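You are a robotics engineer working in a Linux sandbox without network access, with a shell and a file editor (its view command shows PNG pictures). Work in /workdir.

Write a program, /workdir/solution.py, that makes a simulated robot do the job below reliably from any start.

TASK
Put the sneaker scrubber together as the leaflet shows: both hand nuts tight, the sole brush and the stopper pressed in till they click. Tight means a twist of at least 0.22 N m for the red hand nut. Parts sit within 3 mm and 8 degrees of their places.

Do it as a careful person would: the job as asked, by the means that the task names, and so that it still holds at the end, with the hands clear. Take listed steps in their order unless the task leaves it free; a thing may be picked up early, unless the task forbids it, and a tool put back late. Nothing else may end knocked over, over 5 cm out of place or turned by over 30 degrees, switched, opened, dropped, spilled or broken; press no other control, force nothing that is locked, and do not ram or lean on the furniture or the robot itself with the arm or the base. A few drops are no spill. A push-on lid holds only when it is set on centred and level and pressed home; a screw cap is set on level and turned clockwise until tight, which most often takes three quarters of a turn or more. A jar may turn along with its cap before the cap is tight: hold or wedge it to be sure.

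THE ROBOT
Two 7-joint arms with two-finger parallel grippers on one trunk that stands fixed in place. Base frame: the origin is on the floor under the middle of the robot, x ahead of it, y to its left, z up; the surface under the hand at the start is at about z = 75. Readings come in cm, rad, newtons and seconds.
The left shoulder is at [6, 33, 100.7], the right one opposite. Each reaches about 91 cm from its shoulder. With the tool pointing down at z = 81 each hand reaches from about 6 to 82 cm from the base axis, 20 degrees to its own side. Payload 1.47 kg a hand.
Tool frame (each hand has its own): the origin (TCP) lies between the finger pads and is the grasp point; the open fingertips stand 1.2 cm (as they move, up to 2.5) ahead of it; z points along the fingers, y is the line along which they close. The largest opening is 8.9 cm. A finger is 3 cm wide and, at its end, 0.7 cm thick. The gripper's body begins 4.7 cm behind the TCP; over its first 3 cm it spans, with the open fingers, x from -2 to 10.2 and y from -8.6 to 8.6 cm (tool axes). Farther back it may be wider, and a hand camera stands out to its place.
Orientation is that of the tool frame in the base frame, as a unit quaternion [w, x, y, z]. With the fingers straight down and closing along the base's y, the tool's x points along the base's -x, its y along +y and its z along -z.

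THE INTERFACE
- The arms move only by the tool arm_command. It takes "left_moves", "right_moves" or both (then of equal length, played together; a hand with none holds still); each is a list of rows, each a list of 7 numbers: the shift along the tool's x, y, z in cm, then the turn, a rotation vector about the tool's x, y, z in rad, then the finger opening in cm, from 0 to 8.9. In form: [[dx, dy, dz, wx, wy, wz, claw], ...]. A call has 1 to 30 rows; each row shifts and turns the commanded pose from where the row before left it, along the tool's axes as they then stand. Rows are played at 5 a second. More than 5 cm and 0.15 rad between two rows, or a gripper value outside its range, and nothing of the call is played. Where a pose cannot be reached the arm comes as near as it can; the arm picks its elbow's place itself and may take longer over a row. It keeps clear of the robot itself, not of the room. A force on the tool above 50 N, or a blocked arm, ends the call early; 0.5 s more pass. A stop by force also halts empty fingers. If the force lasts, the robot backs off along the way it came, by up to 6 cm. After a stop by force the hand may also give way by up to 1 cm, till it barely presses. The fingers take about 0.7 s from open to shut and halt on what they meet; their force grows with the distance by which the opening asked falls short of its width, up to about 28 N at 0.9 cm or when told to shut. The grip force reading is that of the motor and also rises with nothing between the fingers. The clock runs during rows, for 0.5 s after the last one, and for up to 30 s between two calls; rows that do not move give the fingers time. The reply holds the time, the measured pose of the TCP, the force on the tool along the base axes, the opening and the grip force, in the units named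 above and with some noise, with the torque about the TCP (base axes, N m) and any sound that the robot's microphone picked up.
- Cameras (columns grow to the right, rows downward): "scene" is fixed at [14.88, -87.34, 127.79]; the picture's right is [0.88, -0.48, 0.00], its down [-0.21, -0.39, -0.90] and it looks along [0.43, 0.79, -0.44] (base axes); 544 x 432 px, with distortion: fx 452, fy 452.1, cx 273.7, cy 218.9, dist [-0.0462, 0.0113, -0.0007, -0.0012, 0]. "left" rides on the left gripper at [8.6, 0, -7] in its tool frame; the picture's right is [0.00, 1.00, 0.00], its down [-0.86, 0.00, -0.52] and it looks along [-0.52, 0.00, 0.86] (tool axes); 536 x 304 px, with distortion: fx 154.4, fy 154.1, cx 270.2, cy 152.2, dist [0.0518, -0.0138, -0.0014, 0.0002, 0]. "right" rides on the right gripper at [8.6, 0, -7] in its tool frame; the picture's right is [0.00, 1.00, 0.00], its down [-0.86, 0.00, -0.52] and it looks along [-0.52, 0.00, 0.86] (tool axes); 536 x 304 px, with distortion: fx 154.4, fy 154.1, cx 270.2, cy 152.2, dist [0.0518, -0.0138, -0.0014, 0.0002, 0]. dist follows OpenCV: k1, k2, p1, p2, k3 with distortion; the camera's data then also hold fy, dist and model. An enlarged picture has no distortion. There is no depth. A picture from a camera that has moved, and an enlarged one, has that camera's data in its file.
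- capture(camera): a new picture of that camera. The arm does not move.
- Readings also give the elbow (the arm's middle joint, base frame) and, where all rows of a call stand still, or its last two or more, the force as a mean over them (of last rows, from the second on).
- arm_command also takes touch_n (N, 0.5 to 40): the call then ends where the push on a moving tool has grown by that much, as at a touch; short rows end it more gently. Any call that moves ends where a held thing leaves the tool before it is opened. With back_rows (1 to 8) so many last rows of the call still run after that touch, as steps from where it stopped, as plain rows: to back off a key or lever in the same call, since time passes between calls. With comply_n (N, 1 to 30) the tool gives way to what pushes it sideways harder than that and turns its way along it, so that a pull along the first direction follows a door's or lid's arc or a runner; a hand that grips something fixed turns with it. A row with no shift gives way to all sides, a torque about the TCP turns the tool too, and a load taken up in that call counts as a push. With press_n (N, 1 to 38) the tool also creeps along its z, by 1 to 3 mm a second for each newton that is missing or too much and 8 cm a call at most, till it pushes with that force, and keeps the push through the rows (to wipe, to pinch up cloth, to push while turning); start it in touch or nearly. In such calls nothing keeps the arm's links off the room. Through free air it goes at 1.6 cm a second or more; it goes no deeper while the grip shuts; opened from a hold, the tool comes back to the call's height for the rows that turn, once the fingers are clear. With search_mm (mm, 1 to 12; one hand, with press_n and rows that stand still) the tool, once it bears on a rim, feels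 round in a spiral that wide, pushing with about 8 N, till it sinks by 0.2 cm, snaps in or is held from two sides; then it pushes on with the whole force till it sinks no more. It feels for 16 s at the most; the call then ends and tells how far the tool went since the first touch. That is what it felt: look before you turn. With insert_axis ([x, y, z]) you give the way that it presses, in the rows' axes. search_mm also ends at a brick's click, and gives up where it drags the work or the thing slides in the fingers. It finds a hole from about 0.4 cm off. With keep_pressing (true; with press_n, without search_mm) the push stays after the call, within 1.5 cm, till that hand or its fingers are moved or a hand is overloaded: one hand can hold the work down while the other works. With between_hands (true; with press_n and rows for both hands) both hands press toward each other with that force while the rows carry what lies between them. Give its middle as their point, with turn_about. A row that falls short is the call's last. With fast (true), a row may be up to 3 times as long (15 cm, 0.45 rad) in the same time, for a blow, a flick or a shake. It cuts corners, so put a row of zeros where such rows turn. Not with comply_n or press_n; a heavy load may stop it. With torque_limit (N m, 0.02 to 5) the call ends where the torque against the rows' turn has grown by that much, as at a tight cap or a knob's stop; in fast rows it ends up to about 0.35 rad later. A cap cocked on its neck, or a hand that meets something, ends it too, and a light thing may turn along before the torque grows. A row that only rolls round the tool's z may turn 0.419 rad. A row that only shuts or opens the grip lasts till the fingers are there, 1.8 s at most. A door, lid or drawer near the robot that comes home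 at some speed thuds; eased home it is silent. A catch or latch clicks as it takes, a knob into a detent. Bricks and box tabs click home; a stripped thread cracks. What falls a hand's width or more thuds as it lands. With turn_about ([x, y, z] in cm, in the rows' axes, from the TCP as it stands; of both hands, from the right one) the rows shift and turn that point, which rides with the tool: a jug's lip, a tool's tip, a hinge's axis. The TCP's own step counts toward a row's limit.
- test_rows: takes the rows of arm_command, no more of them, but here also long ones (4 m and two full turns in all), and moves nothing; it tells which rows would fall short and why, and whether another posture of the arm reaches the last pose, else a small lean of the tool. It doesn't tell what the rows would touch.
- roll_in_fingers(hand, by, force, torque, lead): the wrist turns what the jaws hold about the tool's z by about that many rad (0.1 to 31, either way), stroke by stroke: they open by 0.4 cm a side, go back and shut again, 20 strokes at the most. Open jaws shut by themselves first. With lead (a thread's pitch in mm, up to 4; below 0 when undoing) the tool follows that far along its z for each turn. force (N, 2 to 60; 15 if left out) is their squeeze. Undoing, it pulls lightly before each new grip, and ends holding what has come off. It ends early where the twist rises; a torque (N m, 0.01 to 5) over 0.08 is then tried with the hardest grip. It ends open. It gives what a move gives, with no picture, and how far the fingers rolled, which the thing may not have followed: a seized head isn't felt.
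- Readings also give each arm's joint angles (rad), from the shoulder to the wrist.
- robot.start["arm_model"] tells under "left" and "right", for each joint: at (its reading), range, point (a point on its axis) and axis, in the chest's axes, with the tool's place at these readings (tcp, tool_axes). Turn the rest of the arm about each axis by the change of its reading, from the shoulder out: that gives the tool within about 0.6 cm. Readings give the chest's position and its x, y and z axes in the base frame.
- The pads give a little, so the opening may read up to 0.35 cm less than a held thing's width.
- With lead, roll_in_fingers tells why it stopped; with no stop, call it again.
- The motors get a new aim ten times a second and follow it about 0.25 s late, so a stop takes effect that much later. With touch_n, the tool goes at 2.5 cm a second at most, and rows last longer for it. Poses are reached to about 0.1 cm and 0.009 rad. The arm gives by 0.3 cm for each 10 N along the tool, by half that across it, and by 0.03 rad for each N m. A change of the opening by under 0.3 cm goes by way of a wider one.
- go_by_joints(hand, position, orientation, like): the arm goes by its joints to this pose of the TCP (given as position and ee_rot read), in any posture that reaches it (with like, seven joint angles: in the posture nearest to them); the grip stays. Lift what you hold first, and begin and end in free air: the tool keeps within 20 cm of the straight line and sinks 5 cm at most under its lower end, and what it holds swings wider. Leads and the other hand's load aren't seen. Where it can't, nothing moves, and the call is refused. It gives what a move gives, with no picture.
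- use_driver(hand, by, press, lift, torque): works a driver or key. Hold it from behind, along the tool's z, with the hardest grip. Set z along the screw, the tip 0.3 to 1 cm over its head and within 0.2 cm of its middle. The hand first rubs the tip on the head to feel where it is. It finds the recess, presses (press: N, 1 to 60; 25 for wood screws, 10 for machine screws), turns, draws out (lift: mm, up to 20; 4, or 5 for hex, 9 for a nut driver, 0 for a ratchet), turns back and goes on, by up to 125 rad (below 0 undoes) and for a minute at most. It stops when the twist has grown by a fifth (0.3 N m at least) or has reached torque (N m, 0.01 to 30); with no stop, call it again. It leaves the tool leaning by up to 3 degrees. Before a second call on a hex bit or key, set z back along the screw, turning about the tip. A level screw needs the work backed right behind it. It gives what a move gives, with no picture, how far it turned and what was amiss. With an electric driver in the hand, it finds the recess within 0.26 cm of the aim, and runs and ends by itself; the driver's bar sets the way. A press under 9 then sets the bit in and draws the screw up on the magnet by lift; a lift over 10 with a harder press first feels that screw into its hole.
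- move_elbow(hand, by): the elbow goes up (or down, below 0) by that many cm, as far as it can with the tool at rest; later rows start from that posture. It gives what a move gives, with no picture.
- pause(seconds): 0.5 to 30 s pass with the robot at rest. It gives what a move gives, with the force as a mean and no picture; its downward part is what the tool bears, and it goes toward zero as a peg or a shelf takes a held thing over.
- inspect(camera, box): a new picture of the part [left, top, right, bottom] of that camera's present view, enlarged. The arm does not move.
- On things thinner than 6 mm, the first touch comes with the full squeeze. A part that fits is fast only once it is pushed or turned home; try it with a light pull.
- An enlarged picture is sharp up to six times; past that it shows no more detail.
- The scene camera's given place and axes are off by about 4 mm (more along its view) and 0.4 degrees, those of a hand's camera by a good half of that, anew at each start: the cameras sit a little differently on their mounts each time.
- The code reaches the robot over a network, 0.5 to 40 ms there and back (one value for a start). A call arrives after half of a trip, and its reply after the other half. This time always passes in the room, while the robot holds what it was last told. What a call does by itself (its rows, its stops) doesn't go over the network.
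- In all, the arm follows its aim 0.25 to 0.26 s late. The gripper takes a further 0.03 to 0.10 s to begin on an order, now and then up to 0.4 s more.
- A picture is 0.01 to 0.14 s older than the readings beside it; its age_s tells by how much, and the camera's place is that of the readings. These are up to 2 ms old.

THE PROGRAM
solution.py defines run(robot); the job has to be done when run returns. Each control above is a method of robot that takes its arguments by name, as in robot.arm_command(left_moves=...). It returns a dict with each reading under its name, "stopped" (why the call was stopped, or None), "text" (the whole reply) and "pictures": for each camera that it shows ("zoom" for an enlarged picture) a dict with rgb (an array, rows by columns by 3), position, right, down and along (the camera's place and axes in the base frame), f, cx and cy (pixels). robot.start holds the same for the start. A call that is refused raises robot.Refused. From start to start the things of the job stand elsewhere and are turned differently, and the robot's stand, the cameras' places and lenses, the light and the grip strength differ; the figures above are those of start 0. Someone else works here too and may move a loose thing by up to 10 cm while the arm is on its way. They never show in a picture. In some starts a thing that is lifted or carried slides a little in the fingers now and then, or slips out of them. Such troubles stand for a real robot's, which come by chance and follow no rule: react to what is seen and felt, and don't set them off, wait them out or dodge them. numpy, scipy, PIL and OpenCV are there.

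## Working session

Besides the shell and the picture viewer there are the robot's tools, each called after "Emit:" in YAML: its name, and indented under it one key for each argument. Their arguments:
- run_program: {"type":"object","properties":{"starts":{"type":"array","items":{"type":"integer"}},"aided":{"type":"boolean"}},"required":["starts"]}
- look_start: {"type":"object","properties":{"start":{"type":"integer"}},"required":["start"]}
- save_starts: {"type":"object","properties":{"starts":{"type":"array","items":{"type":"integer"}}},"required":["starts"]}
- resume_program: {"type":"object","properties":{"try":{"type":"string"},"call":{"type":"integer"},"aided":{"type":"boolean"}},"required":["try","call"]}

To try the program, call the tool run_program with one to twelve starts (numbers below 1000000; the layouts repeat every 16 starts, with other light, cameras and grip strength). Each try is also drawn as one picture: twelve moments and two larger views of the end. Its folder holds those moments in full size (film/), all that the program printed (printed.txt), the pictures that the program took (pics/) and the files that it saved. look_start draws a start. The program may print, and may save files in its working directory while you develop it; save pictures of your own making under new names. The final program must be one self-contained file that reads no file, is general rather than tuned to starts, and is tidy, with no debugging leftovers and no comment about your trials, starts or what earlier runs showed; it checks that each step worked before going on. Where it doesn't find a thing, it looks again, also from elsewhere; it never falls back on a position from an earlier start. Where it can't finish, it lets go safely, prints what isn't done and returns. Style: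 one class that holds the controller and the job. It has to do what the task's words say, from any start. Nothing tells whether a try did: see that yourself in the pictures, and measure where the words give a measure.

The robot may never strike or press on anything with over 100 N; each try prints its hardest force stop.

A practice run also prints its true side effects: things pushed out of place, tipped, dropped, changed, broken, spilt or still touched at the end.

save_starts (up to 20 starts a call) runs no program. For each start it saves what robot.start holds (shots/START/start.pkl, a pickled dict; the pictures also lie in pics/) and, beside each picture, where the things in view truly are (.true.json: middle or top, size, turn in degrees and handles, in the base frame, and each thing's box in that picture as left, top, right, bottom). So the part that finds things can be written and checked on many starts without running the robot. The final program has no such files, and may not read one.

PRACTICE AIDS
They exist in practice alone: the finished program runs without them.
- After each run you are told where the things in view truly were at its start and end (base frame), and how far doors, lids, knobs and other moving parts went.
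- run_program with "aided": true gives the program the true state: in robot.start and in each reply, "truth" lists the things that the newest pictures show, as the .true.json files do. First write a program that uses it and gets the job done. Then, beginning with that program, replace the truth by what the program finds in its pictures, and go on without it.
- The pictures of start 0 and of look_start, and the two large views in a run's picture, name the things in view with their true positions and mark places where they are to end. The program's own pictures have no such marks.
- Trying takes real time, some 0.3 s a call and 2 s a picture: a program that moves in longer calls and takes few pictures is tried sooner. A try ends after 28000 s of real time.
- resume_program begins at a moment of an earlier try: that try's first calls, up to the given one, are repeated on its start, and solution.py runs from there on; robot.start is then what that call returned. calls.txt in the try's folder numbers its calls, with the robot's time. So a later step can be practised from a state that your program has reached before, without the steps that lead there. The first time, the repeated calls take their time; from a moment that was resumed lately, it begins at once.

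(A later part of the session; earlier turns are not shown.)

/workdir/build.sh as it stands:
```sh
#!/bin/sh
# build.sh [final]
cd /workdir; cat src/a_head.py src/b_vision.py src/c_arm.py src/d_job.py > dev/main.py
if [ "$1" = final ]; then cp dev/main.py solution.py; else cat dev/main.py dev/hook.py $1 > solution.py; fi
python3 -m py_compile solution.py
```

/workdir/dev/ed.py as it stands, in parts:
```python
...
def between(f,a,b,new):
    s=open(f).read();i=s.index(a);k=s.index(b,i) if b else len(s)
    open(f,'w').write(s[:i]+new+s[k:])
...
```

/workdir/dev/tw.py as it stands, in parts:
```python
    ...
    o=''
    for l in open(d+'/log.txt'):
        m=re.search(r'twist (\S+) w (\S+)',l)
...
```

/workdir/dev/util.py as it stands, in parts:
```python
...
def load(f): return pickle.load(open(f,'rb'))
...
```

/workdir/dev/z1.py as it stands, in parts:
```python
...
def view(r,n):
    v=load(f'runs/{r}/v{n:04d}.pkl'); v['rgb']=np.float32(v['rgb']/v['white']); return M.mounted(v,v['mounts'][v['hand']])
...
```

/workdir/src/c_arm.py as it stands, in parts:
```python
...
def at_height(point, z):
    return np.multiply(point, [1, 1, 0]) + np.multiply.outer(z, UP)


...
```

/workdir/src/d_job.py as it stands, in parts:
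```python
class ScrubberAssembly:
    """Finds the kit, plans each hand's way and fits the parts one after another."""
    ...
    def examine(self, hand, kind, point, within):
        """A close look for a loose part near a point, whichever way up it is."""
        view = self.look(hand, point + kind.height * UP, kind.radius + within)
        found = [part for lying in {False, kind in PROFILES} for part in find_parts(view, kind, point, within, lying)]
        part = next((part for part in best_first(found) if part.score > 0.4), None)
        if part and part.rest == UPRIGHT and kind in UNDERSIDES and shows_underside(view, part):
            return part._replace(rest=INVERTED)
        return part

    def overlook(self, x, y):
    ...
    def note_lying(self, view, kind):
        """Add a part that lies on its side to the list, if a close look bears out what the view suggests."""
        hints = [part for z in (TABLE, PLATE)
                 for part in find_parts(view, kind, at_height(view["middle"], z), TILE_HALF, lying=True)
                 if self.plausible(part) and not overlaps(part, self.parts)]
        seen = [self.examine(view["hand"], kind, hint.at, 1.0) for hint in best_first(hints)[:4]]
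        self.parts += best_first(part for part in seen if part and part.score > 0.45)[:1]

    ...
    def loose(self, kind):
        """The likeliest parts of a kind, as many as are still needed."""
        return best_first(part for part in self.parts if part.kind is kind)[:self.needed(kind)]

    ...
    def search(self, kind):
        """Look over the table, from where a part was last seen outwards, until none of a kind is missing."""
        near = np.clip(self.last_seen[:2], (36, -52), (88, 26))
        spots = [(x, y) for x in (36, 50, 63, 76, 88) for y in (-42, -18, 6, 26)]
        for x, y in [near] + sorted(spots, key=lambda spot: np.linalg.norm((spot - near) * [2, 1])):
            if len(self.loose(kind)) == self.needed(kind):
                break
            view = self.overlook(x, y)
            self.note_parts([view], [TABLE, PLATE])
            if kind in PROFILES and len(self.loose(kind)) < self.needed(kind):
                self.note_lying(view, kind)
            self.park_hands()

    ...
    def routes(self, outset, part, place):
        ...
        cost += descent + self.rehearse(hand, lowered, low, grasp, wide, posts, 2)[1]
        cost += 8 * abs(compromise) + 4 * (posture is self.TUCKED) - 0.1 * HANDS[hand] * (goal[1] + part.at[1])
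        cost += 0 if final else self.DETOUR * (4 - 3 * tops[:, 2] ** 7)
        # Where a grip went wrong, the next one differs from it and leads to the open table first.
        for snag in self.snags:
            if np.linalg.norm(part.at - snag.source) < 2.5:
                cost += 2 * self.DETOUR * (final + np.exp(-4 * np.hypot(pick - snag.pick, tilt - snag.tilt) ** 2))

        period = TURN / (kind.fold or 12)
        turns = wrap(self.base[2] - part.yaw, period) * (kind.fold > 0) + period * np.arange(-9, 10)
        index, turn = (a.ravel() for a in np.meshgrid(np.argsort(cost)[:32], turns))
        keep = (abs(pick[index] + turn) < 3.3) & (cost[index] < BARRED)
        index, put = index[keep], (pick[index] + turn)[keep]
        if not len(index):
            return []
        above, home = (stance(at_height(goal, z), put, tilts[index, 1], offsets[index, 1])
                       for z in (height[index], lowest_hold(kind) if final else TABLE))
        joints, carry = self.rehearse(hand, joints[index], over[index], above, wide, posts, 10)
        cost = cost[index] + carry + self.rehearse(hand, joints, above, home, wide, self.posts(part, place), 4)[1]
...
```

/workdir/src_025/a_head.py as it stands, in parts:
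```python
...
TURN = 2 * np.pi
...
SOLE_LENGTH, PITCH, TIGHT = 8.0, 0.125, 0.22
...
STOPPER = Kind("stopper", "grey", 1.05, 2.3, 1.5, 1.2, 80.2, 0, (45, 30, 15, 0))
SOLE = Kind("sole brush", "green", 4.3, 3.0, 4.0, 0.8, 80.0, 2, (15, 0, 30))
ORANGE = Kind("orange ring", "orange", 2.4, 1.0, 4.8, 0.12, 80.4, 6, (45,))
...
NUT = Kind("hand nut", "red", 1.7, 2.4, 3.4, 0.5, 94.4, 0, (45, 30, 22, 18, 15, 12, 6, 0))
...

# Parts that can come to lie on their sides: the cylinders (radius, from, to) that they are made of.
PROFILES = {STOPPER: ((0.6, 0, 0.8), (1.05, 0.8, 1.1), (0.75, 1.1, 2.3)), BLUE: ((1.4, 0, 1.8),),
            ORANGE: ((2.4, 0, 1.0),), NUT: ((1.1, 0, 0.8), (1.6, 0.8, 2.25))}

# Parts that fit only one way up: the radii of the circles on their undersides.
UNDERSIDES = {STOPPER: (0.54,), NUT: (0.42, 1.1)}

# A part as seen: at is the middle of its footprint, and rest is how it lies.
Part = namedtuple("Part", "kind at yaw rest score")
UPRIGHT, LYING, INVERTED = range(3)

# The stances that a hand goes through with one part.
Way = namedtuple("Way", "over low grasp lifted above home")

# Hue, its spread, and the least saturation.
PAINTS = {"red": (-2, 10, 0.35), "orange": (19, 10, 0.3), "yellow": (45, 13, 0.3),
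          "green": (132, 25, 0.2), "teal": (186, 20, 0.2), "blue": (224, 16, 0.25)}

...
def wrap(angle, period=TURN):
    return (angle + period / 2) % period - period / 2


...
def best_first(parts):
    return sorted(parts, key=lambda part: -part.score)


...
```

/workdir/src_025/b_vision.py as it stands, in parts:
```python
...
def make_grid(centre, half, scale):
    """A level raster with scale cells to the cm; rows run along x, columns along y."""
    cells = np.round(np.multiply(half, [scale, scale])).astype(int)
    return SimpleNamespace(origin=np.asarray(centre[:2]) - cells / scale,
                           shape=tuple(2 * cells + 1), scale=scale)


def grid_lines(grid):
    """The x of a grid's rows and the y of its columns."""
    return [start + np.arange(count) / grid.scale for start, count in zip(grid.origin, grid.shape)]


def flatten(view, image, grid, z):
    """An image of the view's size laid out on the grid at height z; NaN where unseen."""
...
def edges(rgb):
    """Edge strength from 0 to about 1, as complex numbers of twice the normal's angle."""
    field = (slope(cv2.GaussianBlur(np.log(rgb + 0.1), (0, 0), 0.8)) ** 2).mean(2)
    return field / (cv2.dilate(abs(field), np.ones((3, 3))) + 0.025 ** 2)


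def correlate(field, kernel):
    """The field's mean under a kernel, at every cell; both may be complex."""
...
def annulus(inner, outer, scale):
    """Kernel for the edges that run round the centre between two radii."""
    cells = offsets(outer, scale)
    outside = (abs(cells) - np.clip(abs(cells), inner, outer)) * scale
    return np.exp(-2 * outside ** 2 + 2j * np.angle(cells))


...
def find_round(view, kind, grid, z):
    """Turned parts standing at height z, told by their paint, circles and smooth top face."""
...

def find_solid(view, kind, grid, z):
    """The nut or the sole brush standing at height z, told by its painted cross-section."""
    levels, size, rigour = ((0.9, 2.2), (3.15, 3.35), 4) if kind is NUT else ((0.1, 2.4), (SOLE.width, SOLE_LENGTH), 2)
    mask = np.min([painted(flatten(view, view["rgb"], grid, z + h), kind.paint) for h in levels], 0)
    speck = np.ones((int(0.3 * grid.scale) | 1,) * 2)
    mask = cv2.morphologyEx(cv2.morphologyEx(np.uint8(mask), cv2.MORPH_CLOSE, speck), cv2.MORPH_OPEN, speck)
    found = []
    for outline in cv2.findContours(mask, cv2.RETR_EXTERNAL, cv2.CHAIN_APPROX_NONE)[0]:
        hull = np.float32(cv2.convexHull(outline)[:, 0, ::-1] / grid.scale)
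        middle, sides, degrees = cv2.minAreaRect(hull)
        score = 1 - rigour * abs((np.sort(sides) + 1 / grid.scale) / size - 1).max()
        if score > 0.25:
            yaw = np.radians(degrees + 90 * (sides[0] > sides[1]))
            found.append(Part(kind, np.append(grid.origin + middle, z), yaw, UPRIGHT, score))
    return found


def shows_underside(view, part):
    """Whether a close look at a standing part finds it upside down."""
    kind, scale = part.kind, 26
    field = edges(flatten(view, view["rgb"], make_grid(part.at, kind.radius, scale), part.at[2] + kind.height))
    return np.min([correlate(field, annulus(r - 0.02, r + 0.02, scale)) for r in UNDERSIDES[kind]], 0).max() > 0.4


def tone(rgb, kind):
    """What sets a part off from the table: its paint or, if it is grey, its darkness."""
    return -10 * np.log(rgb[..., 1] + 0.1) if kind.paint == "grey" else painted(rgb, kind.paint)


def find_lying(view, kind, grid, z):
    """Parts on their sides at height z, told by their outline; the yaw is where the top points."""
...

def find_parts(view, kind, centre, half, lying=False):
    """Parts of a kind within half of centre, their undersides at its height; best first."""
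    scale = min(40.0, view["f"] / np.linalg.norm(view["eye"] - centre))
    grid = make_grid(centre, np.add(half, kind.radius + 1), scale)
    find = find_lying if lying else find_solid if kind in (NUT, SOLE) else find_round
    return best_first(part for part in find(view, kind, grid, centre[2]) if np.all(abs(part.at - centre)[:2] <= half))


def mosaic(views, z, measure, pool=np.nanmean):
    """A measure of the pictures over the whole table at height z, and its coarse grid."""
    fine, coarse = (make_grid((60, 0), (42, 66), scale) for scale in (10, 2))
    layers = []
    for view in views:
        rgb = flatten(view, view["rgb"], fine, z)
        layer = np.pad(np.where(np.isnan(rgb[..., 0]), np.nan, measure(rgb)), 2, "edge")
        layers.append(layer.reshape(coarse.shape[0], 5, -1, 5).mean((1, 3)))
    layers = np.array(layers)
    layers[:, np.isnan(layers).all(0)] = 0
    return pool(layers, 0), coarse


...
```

View /workdir/m1.png

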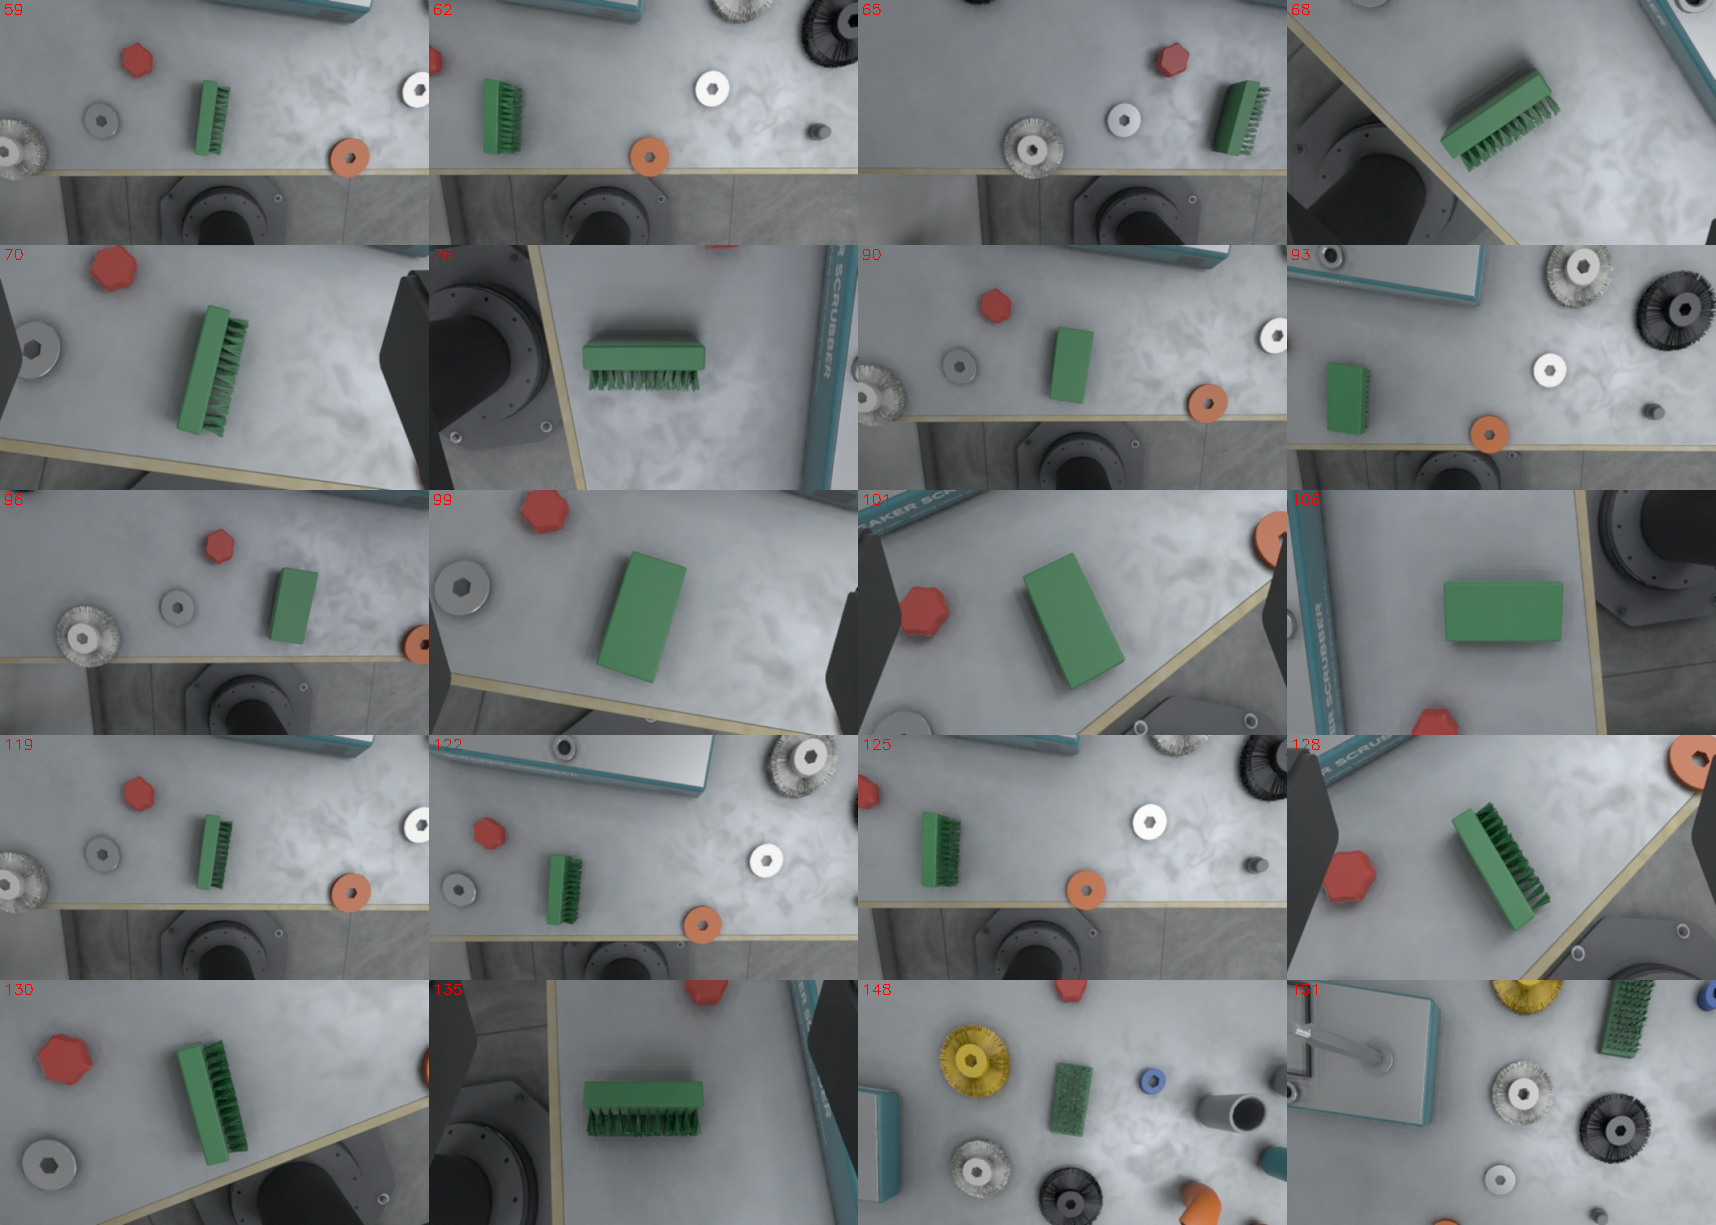

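```bash
cd /workdir && python3 - <<'E'
from dev.ed import *
H='src/a_head.py';V='src/b_vision.py'
sub(H,("""# A part as seen: at is the middle of its footprint, and rest is how it lies.
Part = namedtuple("Part", "kind at yaw rest score")
UPRIGHT, LYING, INVERTED = range(3)

""",""),
("""# Parts that can come to lie on their sides: the cylinders""","""# A part as seen: at is the middle of its footprint, and rest is how it lies.
Part = namedtuple("Part", "kind at yaw rest score")
UPRIGHT, LYING, INVERTED = range(3)

# Painted cross-sections: the heights between which they hold, their sides, and how strictly.
SECTIONS = {(NUT, UPRIGHT): ((0.9, 2.2), (3.15, 3.35), 4),
            (SOLE, UPRIGHT): ((0.1, 2.4), (SOLE.width, SOLE_LENGTH), 2),
            (SOLE, LYING): ((0.1, 3.9), (SOLE.height, SOLE_LENGTH), 2)}

# Round parts that can come to lie on their sides: the cylinders"""),
("# Parts that fit only one way up","# Round parts that fit only one way up"))
sub(V,("""def find_solid(view, kind, grid, z):
    \"\"\"The nut or the sole brush standing at height z, told by its painted cross-section.\"\"\"
    levels, size, rigour = ((0.9, 2.2), (3.15, 3.35), 4) if kind is NUT else ((0.1, 2.4), (SOLE.width, SOLE_LENGTH), 2)
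""","""def find_solid(view, kind, grid, z, rest):
    \"\"\"The nut or the sole brush resting at height z, told by its painted cross-section.\"\"\"
    levels, size, rigour = SECTIONS[kind, rest]
"""),
("np.append(grid.origin + middle, z), yaw, UPRIGHT, score))","np.append(grid.origin + middle, z), yaw, rest, score))"))
between(V,"def shows_underside","def tone",'''def with_underside(view, part):
    """A standing round part, marked as upside down if a close look shows its underside."""
    kind, scale = part.kind, 26
    field = edges(flatten(view, view["rgb"], make_grid(part.at, kind.radius, scale), part.at[2] + kind.height))
    circles = np.min([correlate(field, annulus(r - 0.02, r + 0.02, scale)) for r in UNDERSIDES[kind]], 0)
    return part._replace(rest=INVERTED) if circles.max() > 0.4 else part


def with_bristles(view, part):
    """The sole brush, turned the way up in which a close look shows its bristles."""
    grid = make_grid(part.at, SOLE.radius, 14)
    rough = abs(edges(flatten(view, view["rgb"], grid, part.at[2] + SOLE.width)))
    x, y = grid_lines(grid)
    local = (x[:, None] + 1j * y - complex(*part.at[:2])) * np.exp(-1j * part.yaw)
    front, back = (rough[(abs(local.real - side) < 0.4) & (abs(local.imag) < 3)].mean() for side in (0.75, -0.75))
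    DBG.append((front, back))
    if part.rest == LYING:
        return part._replace(yaw=part.yaw + np.pi * (back > front))
    return part._replace(rest=INVERTED) if max(front, back) < 0.2 else part


''')
between(V,"def find_parts","def mosaic",'''def find_parts(view, kind, centre, half, rest=UPRIGHT):
    """Parts of a kind within half of centre, their undersides at its height; best first."""
    scale = min(40.0, view["f"] / np.linalg.norm(view["eye"] - centre))
    grid, z = make_grid(centre, np.add(half, kind.radius + 1), scale), centre[2]
    if (kind, rest) in SECTIONS:
        found = find_solid(view, kind, grid, z, rest)
    elif rest == UPRIGHT:
        found = find_round(view, kind, grid, z)
    else:
        found = find_lying(view, kind, grid, z) if kind in PROFILES else []
    return best_first(part for part in found if np.all(abs(part.at - centre)[:2] <= half))


''')
sub(J,("""        found = [part for lying in {False, kind in PROFILES} for part in find_parts(view, kind, point, within, lying)]
        part = next((part for part in best_first(found) if part.score > 0.4), None)
        if part and part.rest == UPRIGHT and kind in UNDERSIDES and shows_underside(view, part):
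            return part._replace(rest=INVERTED)
        return part
""","""        found = [part for rest in (UPRIGHT, LYING) for part in find_parts(view, kind, point, within, rest)]
        part = next((part for part in best_first(found) if part.score > 0.4), None)
        if part and kind is SOLE:
            return with_bristles(view, part)
        return with_underside(view, part) if part and part.rest == UPRIGHT and kind in UNDERSIDES else part
"""),
("TILE_HALF, lying=True)","TILE_HALF, LYING)"),
("            if kind in PROFILES and len(self.loose(kind))","            if len(self.loose(kind))"),
("""        period = TURN / (kind.fold or 12)
        turns = wrap(self.base[2] - part.yaw, period) * (kind.fold > 0) + period * np.arange(-9, 10)
""","""        fold = kind.fold * (part.rest == UPRIGHT)
        period = TURN / (fold or 12)
        turns = wrap(self.base[2] - part.yaw, period) * (fold > 0) + period * np.arange(-9, 10)
"""))
E
./build.sh; cat > dev/sole.py <<'E'
import glob,os,pickle,sys
import dev.main as M
from dev.main import *
M.DBG=[]
np.set_printoptions(precision=2,suppress=True,linewidth=170)
def ld(f):
    v=pickle.load(open(f,'rb'));v['rgb']=np.float32(v['rgb']/v['white']);return v
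def ex(v,pt,w):
    j=SimpleNamespace(look=lambda *a:v);M.DBG.clear()
    return ScrubberAssembly.examine(j,'left',SOLE,pt,w),[[round(float(p.score),2) for p in find_parts(v,SOLE,pt,w,r)] for r in (0,1)]
print('--- upright')
R=[]
for f in sorted(glob.glob('runs/*/s0*.pkl')):
    try: k,pt,a=pickle.load(open(f,'rb'))
    except Exception: continue
    if k!='sole brush' or not a or a[0]<3: continue
    v=ld(f.replace('/s0','/v0'));p,sc=ex(v,pt,4.)
    if p: R.append([*M.DBG[0],p.score,max(sc[1]+[0])])
    if not p or p.rest or min(M.DBG[0])<.35 or p.score<.7: print(f,p and p.rest,sc,np.array(M.DBG))
R=np.array(R);print(len(R),R.min(0),R.max(0))
for d in sorted(glob.glob('runs/026*')):
    for l in open(d+'/log.txt'):
        w=l.split()
        if len(w)>2 and w[2] in('FAR','NEAR','OVER'):
            v=ld(f'{d}/v{int(w[1][1:]):04d}.pkl');T=[t for t in v['truth'] if 'sole' in t['name']]
            if w[2]=='FAR': yaw=float(l.split(']')[1].split()[0])
            if not T: continue
            t=T[0];pt=at_height(t['centre'],75);p,sc=ex(v,pt,4.)
            print(d[-2:],w[1],w[2],t['tilt'],p and 'ULI'[p.rest],sc,np.array(M.DBG),p and (p.at-pt)[:2],p and '%.0f'%np.degrees(wrap(p.yaw-np.radians(t['yaw']),np.pi)),'%.0f'%np.degrees(wrap(p.yaw-np.radians(yaw+180))) if p and p.rest==1 else '')
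E
python3 -m dev.sole
```

```text
--- upright
41 [0.36 0.35 0.92 0.43] [0.42 0.41 0.98 0.58]
t0 #46 OVER 0 U [[0.98], [0.47]] [[0.42 0.37]] [-0.02  0.06] -0 
t0 #59 FAR 90 L [[0.67], [0.83]] [[0.42 0.02]] [0.06 0.09] 0 0
t0 #62 FAR 90 L [[0.67], [0.87]] [[0.43 0.02]] [0.07 0.09] -0 -0
t0 #65 FAR 90 L [[0.65], [0.97]] [[0.43 0.02]] [-0.01  0.13] -0 0
t0 #68 NEAR 90 L [[0.67], [0.89]] [[0.4  0.01]] [0.01 0.1 ] 0 0
t0 #70 NEAR 90 L [[0.67], [0.95]] [[0.42 0.02]] [0.06 0.03] -0 0
t0 #75 OVER 90 L [[0.63], [0.95]] [[0.42 0.04]] [0.04 0.05] 0 0
t0 #88 FAR 180 I [[0.86], [0.25]] [[0.02 0.02]] [0.04 0.1 ] -0 
t0 #91 FAR 180 I [[0.93], [0.66]] [[0.04 0.02]] [0.08 0.32] -1 
t0 #94 FAR 180 I [[0.94], [0.54]] [[0.02 0.02]] [0.11 0.21] -0 
t0 #97 NEAR 180 I [[0.94], [0.44]] [[0.03 0.02]] [-0.05  0.13] -0 
t0 #99 NEAR 180 I [[0.9], [0.33]] [[0.02 0.02]] [-0.09  0.05] -0 
t0 #104 OVER 180 I [[0.9], [0.32]] [[0.03 0.04]] [-0.05  0.02] 0 
t0 #117 FAR 102 U [[0.86], [0.65]] [[0.24 0.45]] [-0.01  0.09] -0 
t0 #120 FAR 102 U [[0.85], [0.63]] [[0.25 0.44]] [-0.32  0.19] 1 
t0 #123 FAR 102 L [[0.71], [0.8]] [[0.2  0.48]] [ 0.01 -0.07] -1 178
t0 #126 NEAR 102 U [[0.85], [0.62]] [[0.22 0.41]] [0.16 0.05] -0 
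t0 #128 NEAR 102 U [[0.83], [0.66]] [[0.21 0.45]] [0.05 0.03] -0 
t0 #133 OVER 102 L [[0.51], [0.79]] [[0.15 0.47]] [-0.   -0.13] 0 180
t0 #146 FAR 0 U [[0.96], [0.39]] [[0.33 0.36]] [0.04 0.09] 1 
t0 #149 FAR 0 U [[0.94], [0.69]] [[0.38 0.38]] [0.11 0.  ] 1 
t0 #152 FAR 0 U [[0.94], [0.81]] [[0.42 0.37]] [-0.07 -0.04] 0 
t0 #155 NEAR 0 U [[0.96], [0.39]] [[0.41 0.4 ]] [-0.05  0.15] 0 
t0 #157 NEAR 0 U [[0.96], [0.46]] [[0.4 0.4]] [0.11 0.16] 1 
10 #45 OVER 0 U [[0.98], [0.57]] [[0.4  0.37]] [0.   0.14] 1 
10 #58 FAR 90 L [[0.65], [0.88]] [[0.02 0.42]] [0.01 0.03] -0 -0
10 #61 FAR 90 L [[0.84], [0.98]] [[0.03 0.39]] [0.07 0.04] -0 -0
10 #64 FAR 90 L [[0.76], [0.96]] [[0.03 0.41]] [0.14 0.16] -0 -1
10 #67 NEAR 90 L [[0.58], [0.98]] [[0.02 0.42]] [-0.03 -0.01] 0 -0
10 #69 NEAR 90 L [[0.59], [0.97]] [[0.02 0.39]] [-0.08 -0.04] -0 -0
10 #74 OVER 90 L [[0.65], [0.97]] [[0.02 0.38]] [0.02 0.09] -0 -0
10 #88 FAR 180 I [[0.87], [0.26]] [[0.02 0.02]] [-0.02 -0.04] -1 
10 #91 FAR 180 I [[0.95], [0.66]] [[0.01 0.01]] [ 0.03 -0.27] -1 
10 #94 FAR 180 I [[0.95], [0.63]] [[0.02 0.01]] [ 0.06 -0.3 ] -1 
10 #97 NEAR 180 I [[0.94], [0.42]] [[0.02 0.01]] [-0.07 -0.08] -1 
10 #99 NEAR 180 I [[0.95], [0.55]] [[0.02 0.02]] [-0.07 -0.2 ] -1 
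10 #104 OVER 180 I [[0.95], [0.47]] [[0.01 0.01]] [-0.   -0.07] -1 
10 #117 FAR 90 L [[0.63], [0.9]] [[0.43 0.02]] [-0.03  0.01] 0 180
10 #120 FAR 90 L [[0.84], [0.99]] [[0.38 0.01]] [-0.02 -0.17] 0 -180
10 #123 FAR 90 L [[0.84], [0.94]] [[0.41 0.02]] [-0.08 -0.07] 0 180
10 #126 NEAR 90 L [[0.68], [0.99]] [[0.41 0.03]] [-0.13 -0.02] 0 -180
10 #128 NEAR 90 L [[0.62], [0.92]] [[0.45 0.02]] [-0.1   0.02] 0 180
10 #133 OVER 90 L [[0.67], [0.94]] [[0.44 0.01]] [-0.05  0.09] 0 180
10 #146 FAR 0 U [[0.96], [0.38]] [[0.33 0.34]] [0.04 0.01] -1 
10 #149 FAR 0 U [[0.9], [0.81]] [[0.4 0.4]] [0.16 0.05] -1 
10 #152 FAR 0 U [[0.98], [0.72]] [[0.39 0.38]] [ 0.05 -0.12] -0 
10 #155 NEAR 0 U [[0.97], [0.42]] [[0.37 0.38]] [-0.05 -0.02] -1 
10 #157 NEAR 0 U [[0.97], [0.45]] [[0.37 0.36]] [ 0.01 -0.07] -0 
t4 #46 OVER 0 U [[0.95], [0.62]] [[0.41 0.4 ]] [-0.06  0.12] 0 
t4 #59 FAR 90 L [[0.68], [0.86]] [[0.02 0.45]] [0.05 0.1 ] -1 -0
t4 #62 FAR 90 L [[0.86], [0.97]] [[0.04 0.39]] [0.05 0.09] -0 0
t4 #65 FAR 90 L [[0.89], [0.99]] [[0.08 0.45]] [0.08 0.21] -1 -0
t4 #68 NEAR 90 L [[0.65], [0.99]] [[0.02 0.4 ]] [0.   0.06] -0 -0
t4 #70 NEAR 90 L [[0.64], [0.9]] [[0.02 0.44]] [-0.    0.09] -0 -0
t4 #76 OVER 90 L [[0.64], [0.96]] [[0.02 0.41]] [0.02 0.06] -0 -0
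t4 #90 FAR 180 I [[0.85], []] [[0.02 0.02]] [-0.06  0.14] -0 
t4 #93 FAR 180 U [[0.96], [0.83]] [[0.23 0.03]] [-0.07  0.41] -1 
t4 #96 FAR 180 I [[0.95], [0.59]] [[0.02 0.02]] [-0.04 -0.14] -0 
t4 #99 NEAR 180 I [[0.9], [0.31]] [[0.02 0.02]] [-0.05  0.12] -1 
t4 #101 NEAR 180 I [[0.9], [0.31]] [[0.02 0.02]] [0.01 0.11] -1 
t4 #106 OVER 180 I [[0.95], [0.49]] [[0.02 0.02]] [-0.09  0.2 ] -0 
t4 #119 FAR 90 L [[0.66], [0.87]] [[0.02 0.45]] [0.03 0.12] -1 180
t4 #122 FAR 90 L [[0.75], [0.95]] [[0.03 0.45]] [0.02 0.11] -0 -180
t4 #125 FAR 90 L [[0.84], [0.97]] [[0.04 0.42]] [0.03 0.14] -1 180
t4 #128 NEAR 90 L [[0.61], [0.93]] [[0.02 0.43]] [-0.03  0.11] -1 180
t4 #130 NEAR 90 L [[0.65], [0.9]] [[0.02 0.45]] [-0.03  0.05] -0 -180
t4 #135 OVER 90 L [[0.67], [0.94]] [[0.03 0.45]] [-0.04 -0.03] -0 180
t4 #148 FAR 0 U [[0.97], [0.41]] [[0.36 0.36]] [ 0.01 -0.01] -0 
t4 #151 FAR 0 U [[0.84], [0.72]] [[0.36 0.4 ]] [-0.28  0.01] -1 
t4 #154 FAR 0 U [[0.97], [0.55]] [[0.35 0.38]] [-0.06 -0.13] -0 
t4 #157 NEAR 0 U [[0.96], [0.43]] [[0.43 0.41]] [ 0.06 -0.02] -0 
t4 #159 NEAR 0 U [[0.96], [0.43]] [[0.38 0.4 ]] [-0.08 -0.01] -1 
41 #46 OVER 0 U [[0.94], [0.58]] [[0.36 0.38]] [-0.12  0.07] -0 
41 #59 FAR 90 L [[0.6], [0.94]] [[0.02 0.44]] [ 0.05 -0.05] 0 0
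41 #62 FAR 90 L [[0.71], [0.92]] [[0.03 0.36]] [0.11 0.  ] 0 0
41 #65 FAR 90 L [[0.63], [0.85]] [[0.02 0.43]] [ 0.27 -0.  ] 0 0
41 #68 NEAR 90 L [[0.6], [0.94]] [[0.02 0.43]] [-0.   -0.06] 0 0
41 #70 NEAR 90 L [[0.62], [0.96]] [[0.02 0.41]] [-0.06 -0.03] 0 0
41 #75 OVER 90 L [[0.68], [0.97]] [[0.02 0.38]] [-0.    0.03] 0 0
41 #88 FAR 90 L [[0.6], [0.94]] [[0.02 0.45]] [0.05 0.05] 0 0
41 #91 FAR 90 U [[0.44], [0.3]] [[0.04 0.38]] [-1.01  0.05] 0 
41 #94 FAR 90 L [[0.74], [0.97]] [[0.05 0.39]] [0.   0.05] 0 0
41 #97 NEAR 90 L [[0.56], [0.99]] [[0.02 0.4 ]] [-0.06 -0.06] 0 0
41 #99 NEAR 90 L [[0.65], [0.96]] [[0.02 0.41]] [-0.09  0.03] 0 0
41 #104 OVER 90 L [[0.69], [0.97]] [[0.02 0.38]] [-0.03  0.09] 0 0
41 #117 FAR 90 L [[0.65], [0.94]] [[0.02 0.42]] [ 0.   -0.05] 0 0
41 #120 FAR 90 L [[0.75], [0.97]] [[0.05 0.35]] [0.11 0.11] 0 0
41 #123 FAR 90 L [[0.65], [0.94]] [[0.02 0.42]] [-0.05 -0.05] 0 0
41 #126 NEAR 90 L [[0.58], [0.97]] [[0.02 0.43]] [0.03 0.03] 0 0
41 #128 NEAR 90 L [[0.59], [0.96]] [[0.02 0.4 ]] [-0.02 -0.05] 1 1
41 #133 OVER 90 L [[0.69], [0.99]] [[0.02 0.38]] [0.   0.12] 0 0
41 #146 FAR 90 L [[0.6], [0.93]] [[0.02 0.44]] [-0.05  0.05] 0 0
41 #149 FAR 90 L [[0.65], [0.94]] [[0.02 0.43]] [-0.05 -0.05] 0 0
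41 #152 FAR 90 L [[0.65], [0.93]] [[0.02 0.43]] [-0.05 -0.05] 0 0
41 #155 NEAR 90 L [[0.62], [0.92]] [[0.02 0.44]] [-0.13  0.03] 0 0
41 #157 NEAR 90 L [[0.6], [0.95]] [[0.02 0.42]] [-0.09  0.03] 0 0
t7 #45 OVER 0 U [[0.97], [0.57]] [[0.4 0.4]] [0.01 0.06] -0 
t7 #59 FAR 90 L [[0.66], [0.88]] [[0.02 0.45]] [-0.04  0.13] 0 -0
t7 #62 FAR 90 L [[0.68], [0.93]] [[0.03 0.44]] [-0.04  0.2 ] 0 -0
t7 #65 FAR 90 L [[0.85], [1.0]] [[0.05 0.4 ]] [0.01 0.2 ] 1 0
t7 #68 NEAR 90 L [[0.64], [0.9]] [[0.02 0.43]] [-0.11  0.04] 0 -0
t7 #70 NEAR 90 L [[0.56], [0.94]] [[0.03 0.41]] [-0.08  0.  ] 0 -0
t7 #75 OVER 90 L [[0.61], [0.93]] [[0.02 0.41]] [-0.21  0.07] 0 0
t7 #88 FAR 90 L [[0.63], [0.91]] [[0.02 0.43]] [0.07 0.01] 0 -0
t7 #91 FAR 90 L [[0.64], [0.93]] [[0.02 0.46]] [0.06 0.09] 0 -0
t7 #94 FAR 90 L [[0.62], [0.89]] [[0.01 0.43]] [0.06 0.09] 0 -0
t7 #97 NEAR 90 L [[0.53], [0.9]] [[0.03 0.42]] [ 0.01 -0.1 ] -0 -1
t7 #99 NEAR 90 L [[0.53], [0.89]] [[0.02 0.4 ]] [-0.02 -0.11] -0 -1
t7 #104 OVER 90 L [[0.62], [0.91]] [[0.02 0.42]] [-0.02 -0.02] 0 -0
t7 #117 FAR 180 I [[0.87], []] [[0.02 0.02]] [-0.15  0.05] -0 
t7 #120 FAR 180 I [[0.97], [0.82]] [[0.02 0.15]] [-0.11 -0.36] -0 
t7 #123 FAR 180 I [[0.97], [0.72]] [[0.02 0.04]] [-0.11 -0.31] -0 
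t7 #126 NEAR 180 I [[0.9], [0.33]] [[0.02 0.02]] [-0.1   0.03] -0 
t7 #128 NEAR 180 I [[0.89], [0.32]] [[0.02 0.02]] [-0.03  0.06] -0 
t7 #133 OVER 180 I [[0.95], [0.53]] [[0.02 0.02]] [-0.03  0.11] -0 
t7 #147 FAR 90 L [[0.64], [0.85]] [[0.44 0.02]] [-0.05  0.1 ] -1 179
t7 #150 FAR 90 L [[0.78], [0.99]] [[0.43 0.04]] [0.03 0.07] 1 -180
t7 #153 FAR 90 L [[0.79], [0.96]] [[0.45 0.04]] [-0. -0.] -1 179
t7 #156 NEAR 90 L [[0.65], [0.91]] [[0.42 0.02]] [-0.19  0.06] 0 180
t7 #158 NEAR 90 L [[0.63], [0.92]] [[0.41 0.02]] [-0.16  0.07] 0 180
```

```bash
cd /workdir && python3 -m dev.show 026_start0 3 1.0 104 117 120 126 128 133; sed -n '/#102/,/#117/p' runs/026_start0/log.txt | cut -c1-250; grep "#133" runs/026_start0/log.txt
```

```text
  165.3 #102 route sole brush right dq 0.01 cost 78.8 tilt/pick/put [55. 85. 85.] ('DETOUR', array([ 51.69, -13.52,   0.  ]))
  169.5 #104 OVER [{'name': 'green sole brush', 'centre': [51.8, -13.6, 76.5], 'size': [4.0, 8.0, 3.0], 'yaw': -95.0, 'tilt': 180, 'foot_top_z': [75.0, 78.1]}]
  182.0 #109 roll [ 55. -35.] 8.0 8.0
  184.1 #111    > arm_command ['stopped in row 12 (right hand): TOUCH']
  195.2 #117 FAR [ 51.69 -13.52  75.  ] -95.16363268769912 [{'name': 'green sole brush', 'centre': [51.5, -15.5, 77.0], 'size': [4.0, 8.0, 3.0], 'yaw': -96.0, 'tilt': 102, 'foot_top_z': [74.7, 79.2]}]
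  213.9 #133 OVER [{'name': 'green sole brush', 'centre': [51.5, -15.5, 77.0], 'size': [4.0, 8.0, 3.0], 'yaw': -96.0, 'tilt': 102, 'foot_top_z': [74.7, 79.2]}]
```

View /workdir/m1.png

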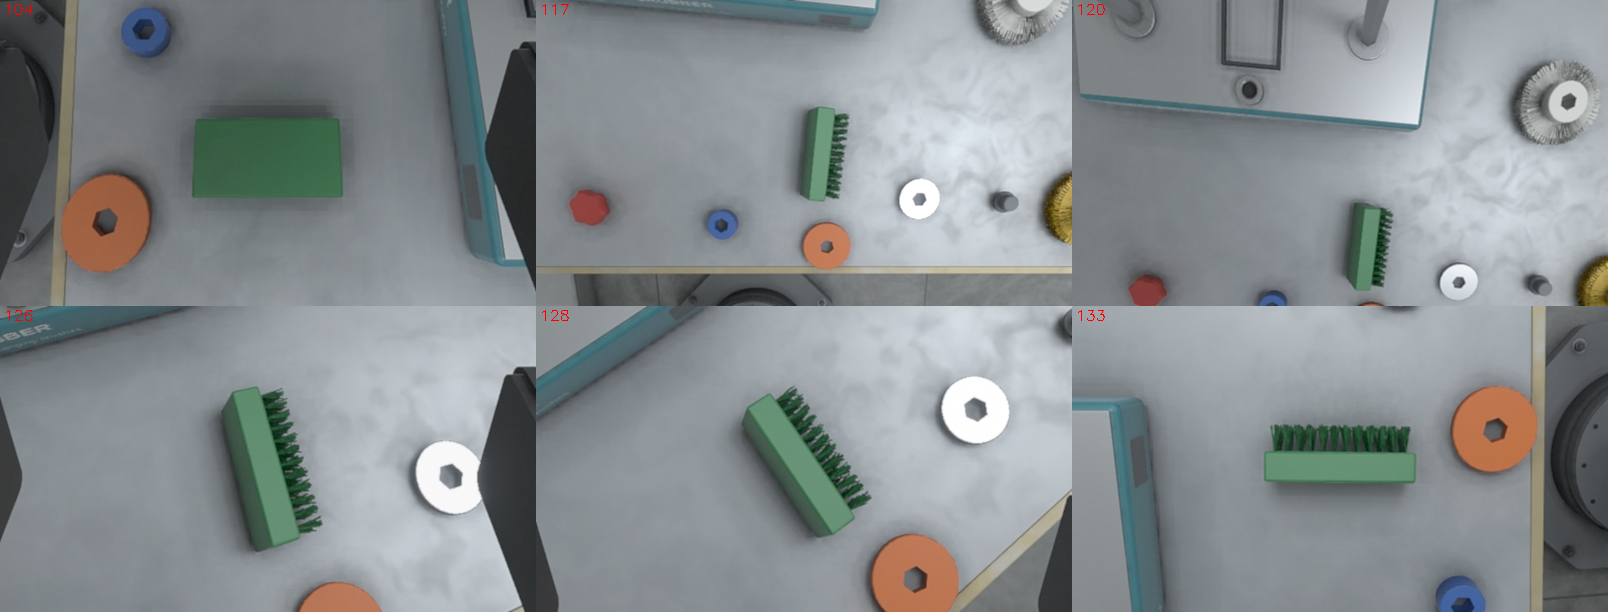

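```bash
cd /workdir && python3 - <<'E'
from dev.ed import *
V='src/b_vision.py'
between(V,"def with_bristles","def tone",'''def with_bristles(view, part):
    """The sole brush, the way up that a close look shows: bristles on both halves, on one or on none."""
    grid, turn = make_grid(part.at, SOLE.radius, 14), np.exp(-1j * part.yaw)
    field = edges(flatten(view, view["rgb"], grid, part.at[2] + SOLE.width))
    lengthwise = abs(field) - (field * turn ** 2).real
    x, y = grid_lines(grid)
    local = (x[:, None] + 1j * y - complex(*part.at[:2])) * turn
    front, back = (lengthwise[(abs(local.real - side) < 0.4) & (abs(local.imag) < 3)].mean()
                   for side in (0.75, -0.75))
    DBG.append((front, back)); front, back = front > 0.12, back > 0.12
    rest = UPRIGHT if front and back else LYING if front or back else INVERTED
    return part._replace(rest=rest, yaw=part.yaw + np.pi * (back > front))


''')
E
./build.sh; sed -i 's/min(M.DBG\[0\])<.35/min(M.DBG[0])<.2/' dev/sole.py; python3 -m dev.sole > /tmp/o.txt; head -5 /tmp/o.txt; grep " 102 " /tmp/o.txt; python3 - <<'E'
import re,collections
D=collections.defaultdict(list)
for l in open('/tmp/o.txt'):
    w=l.split()
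    if len(w)>4 and w[1].startswith('#'):
        m=re.search(r'\]\] \[\[([\d. ]+)\]\]',l)
        a=sorted(map(float,m.group(1).split()))
        D[w[2]=='FAR',w[3],w[4]].append(a)
import numpy as np
for k,v in sorted(D.items()): print(k,len(v),np.min(v,0),np.max(v,0))
E
```

```text
--- upright
41 [0.21 0.23 0.92 0.43] [0.56 0.48 0.98 0.58]
t0 #46 OVER 0 U [[0.98], [0.47]] [[0.3  0.26]] [-0.02  0.06] -0 
t0 #59 FAR 90 L [[0.67], [0.83]] [[0.75 0.01]] [0.06 0.09] 0 0
t0 #62 FAR 90 L [[0.67], [0.87]] [[0.76 0.02]] [0.07 0.09] -0 -0
t0 #117 FAR 102 L [[0.86], [0.65]] [[0.01 0.47]] [-0.01  0.09] -0 179
t0 #120 FAR 102 L [[0.85], [0.63]] [[0.01 0.35]] [-0.32  0.19] 1 180
t0 #123 FAR 102 L [[0.71], [0.8]] [[0.01 0.57]] [ 0.01 -0.07] -1 178
t0 #126 NEAR 102 L [[0.85], [0.62]] [[0.   0.37]] [0.16 0.05] -0 179
t0 #128 NEAR 102 L [[0.83], [0.66]] [[0.   0.51]] [0.05 0.03] -0 179
t0 #133 OVER 102 L [[0.51], [0.79]] [[0.01 0.65]] [-0.   -0.13] 0 180
(False, '0', 'U') 11 [0.26 0.3 ] [0.53 0.57]
(False, '102', 'L') 3 [0.   0.37] [0.01 0.65]
(False, '180', 'I') 12 [0.01 0.01] [0.03 0.03]
(False, '90', 'L') 34 [0.01 0.59] [0.03 0.78]
(True, '0', 'U') 9 [0.32 0.33] [0.43 0.44]
(True, '102', 'L') 3 [0.01 0.35] [0.01 0.57]
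(True, '180', 'I') 12 [0.01 0.01] [0.02 0.03]
(True, '90', 'L') 36 [0.01 0.39] [0.04 0.82]
```

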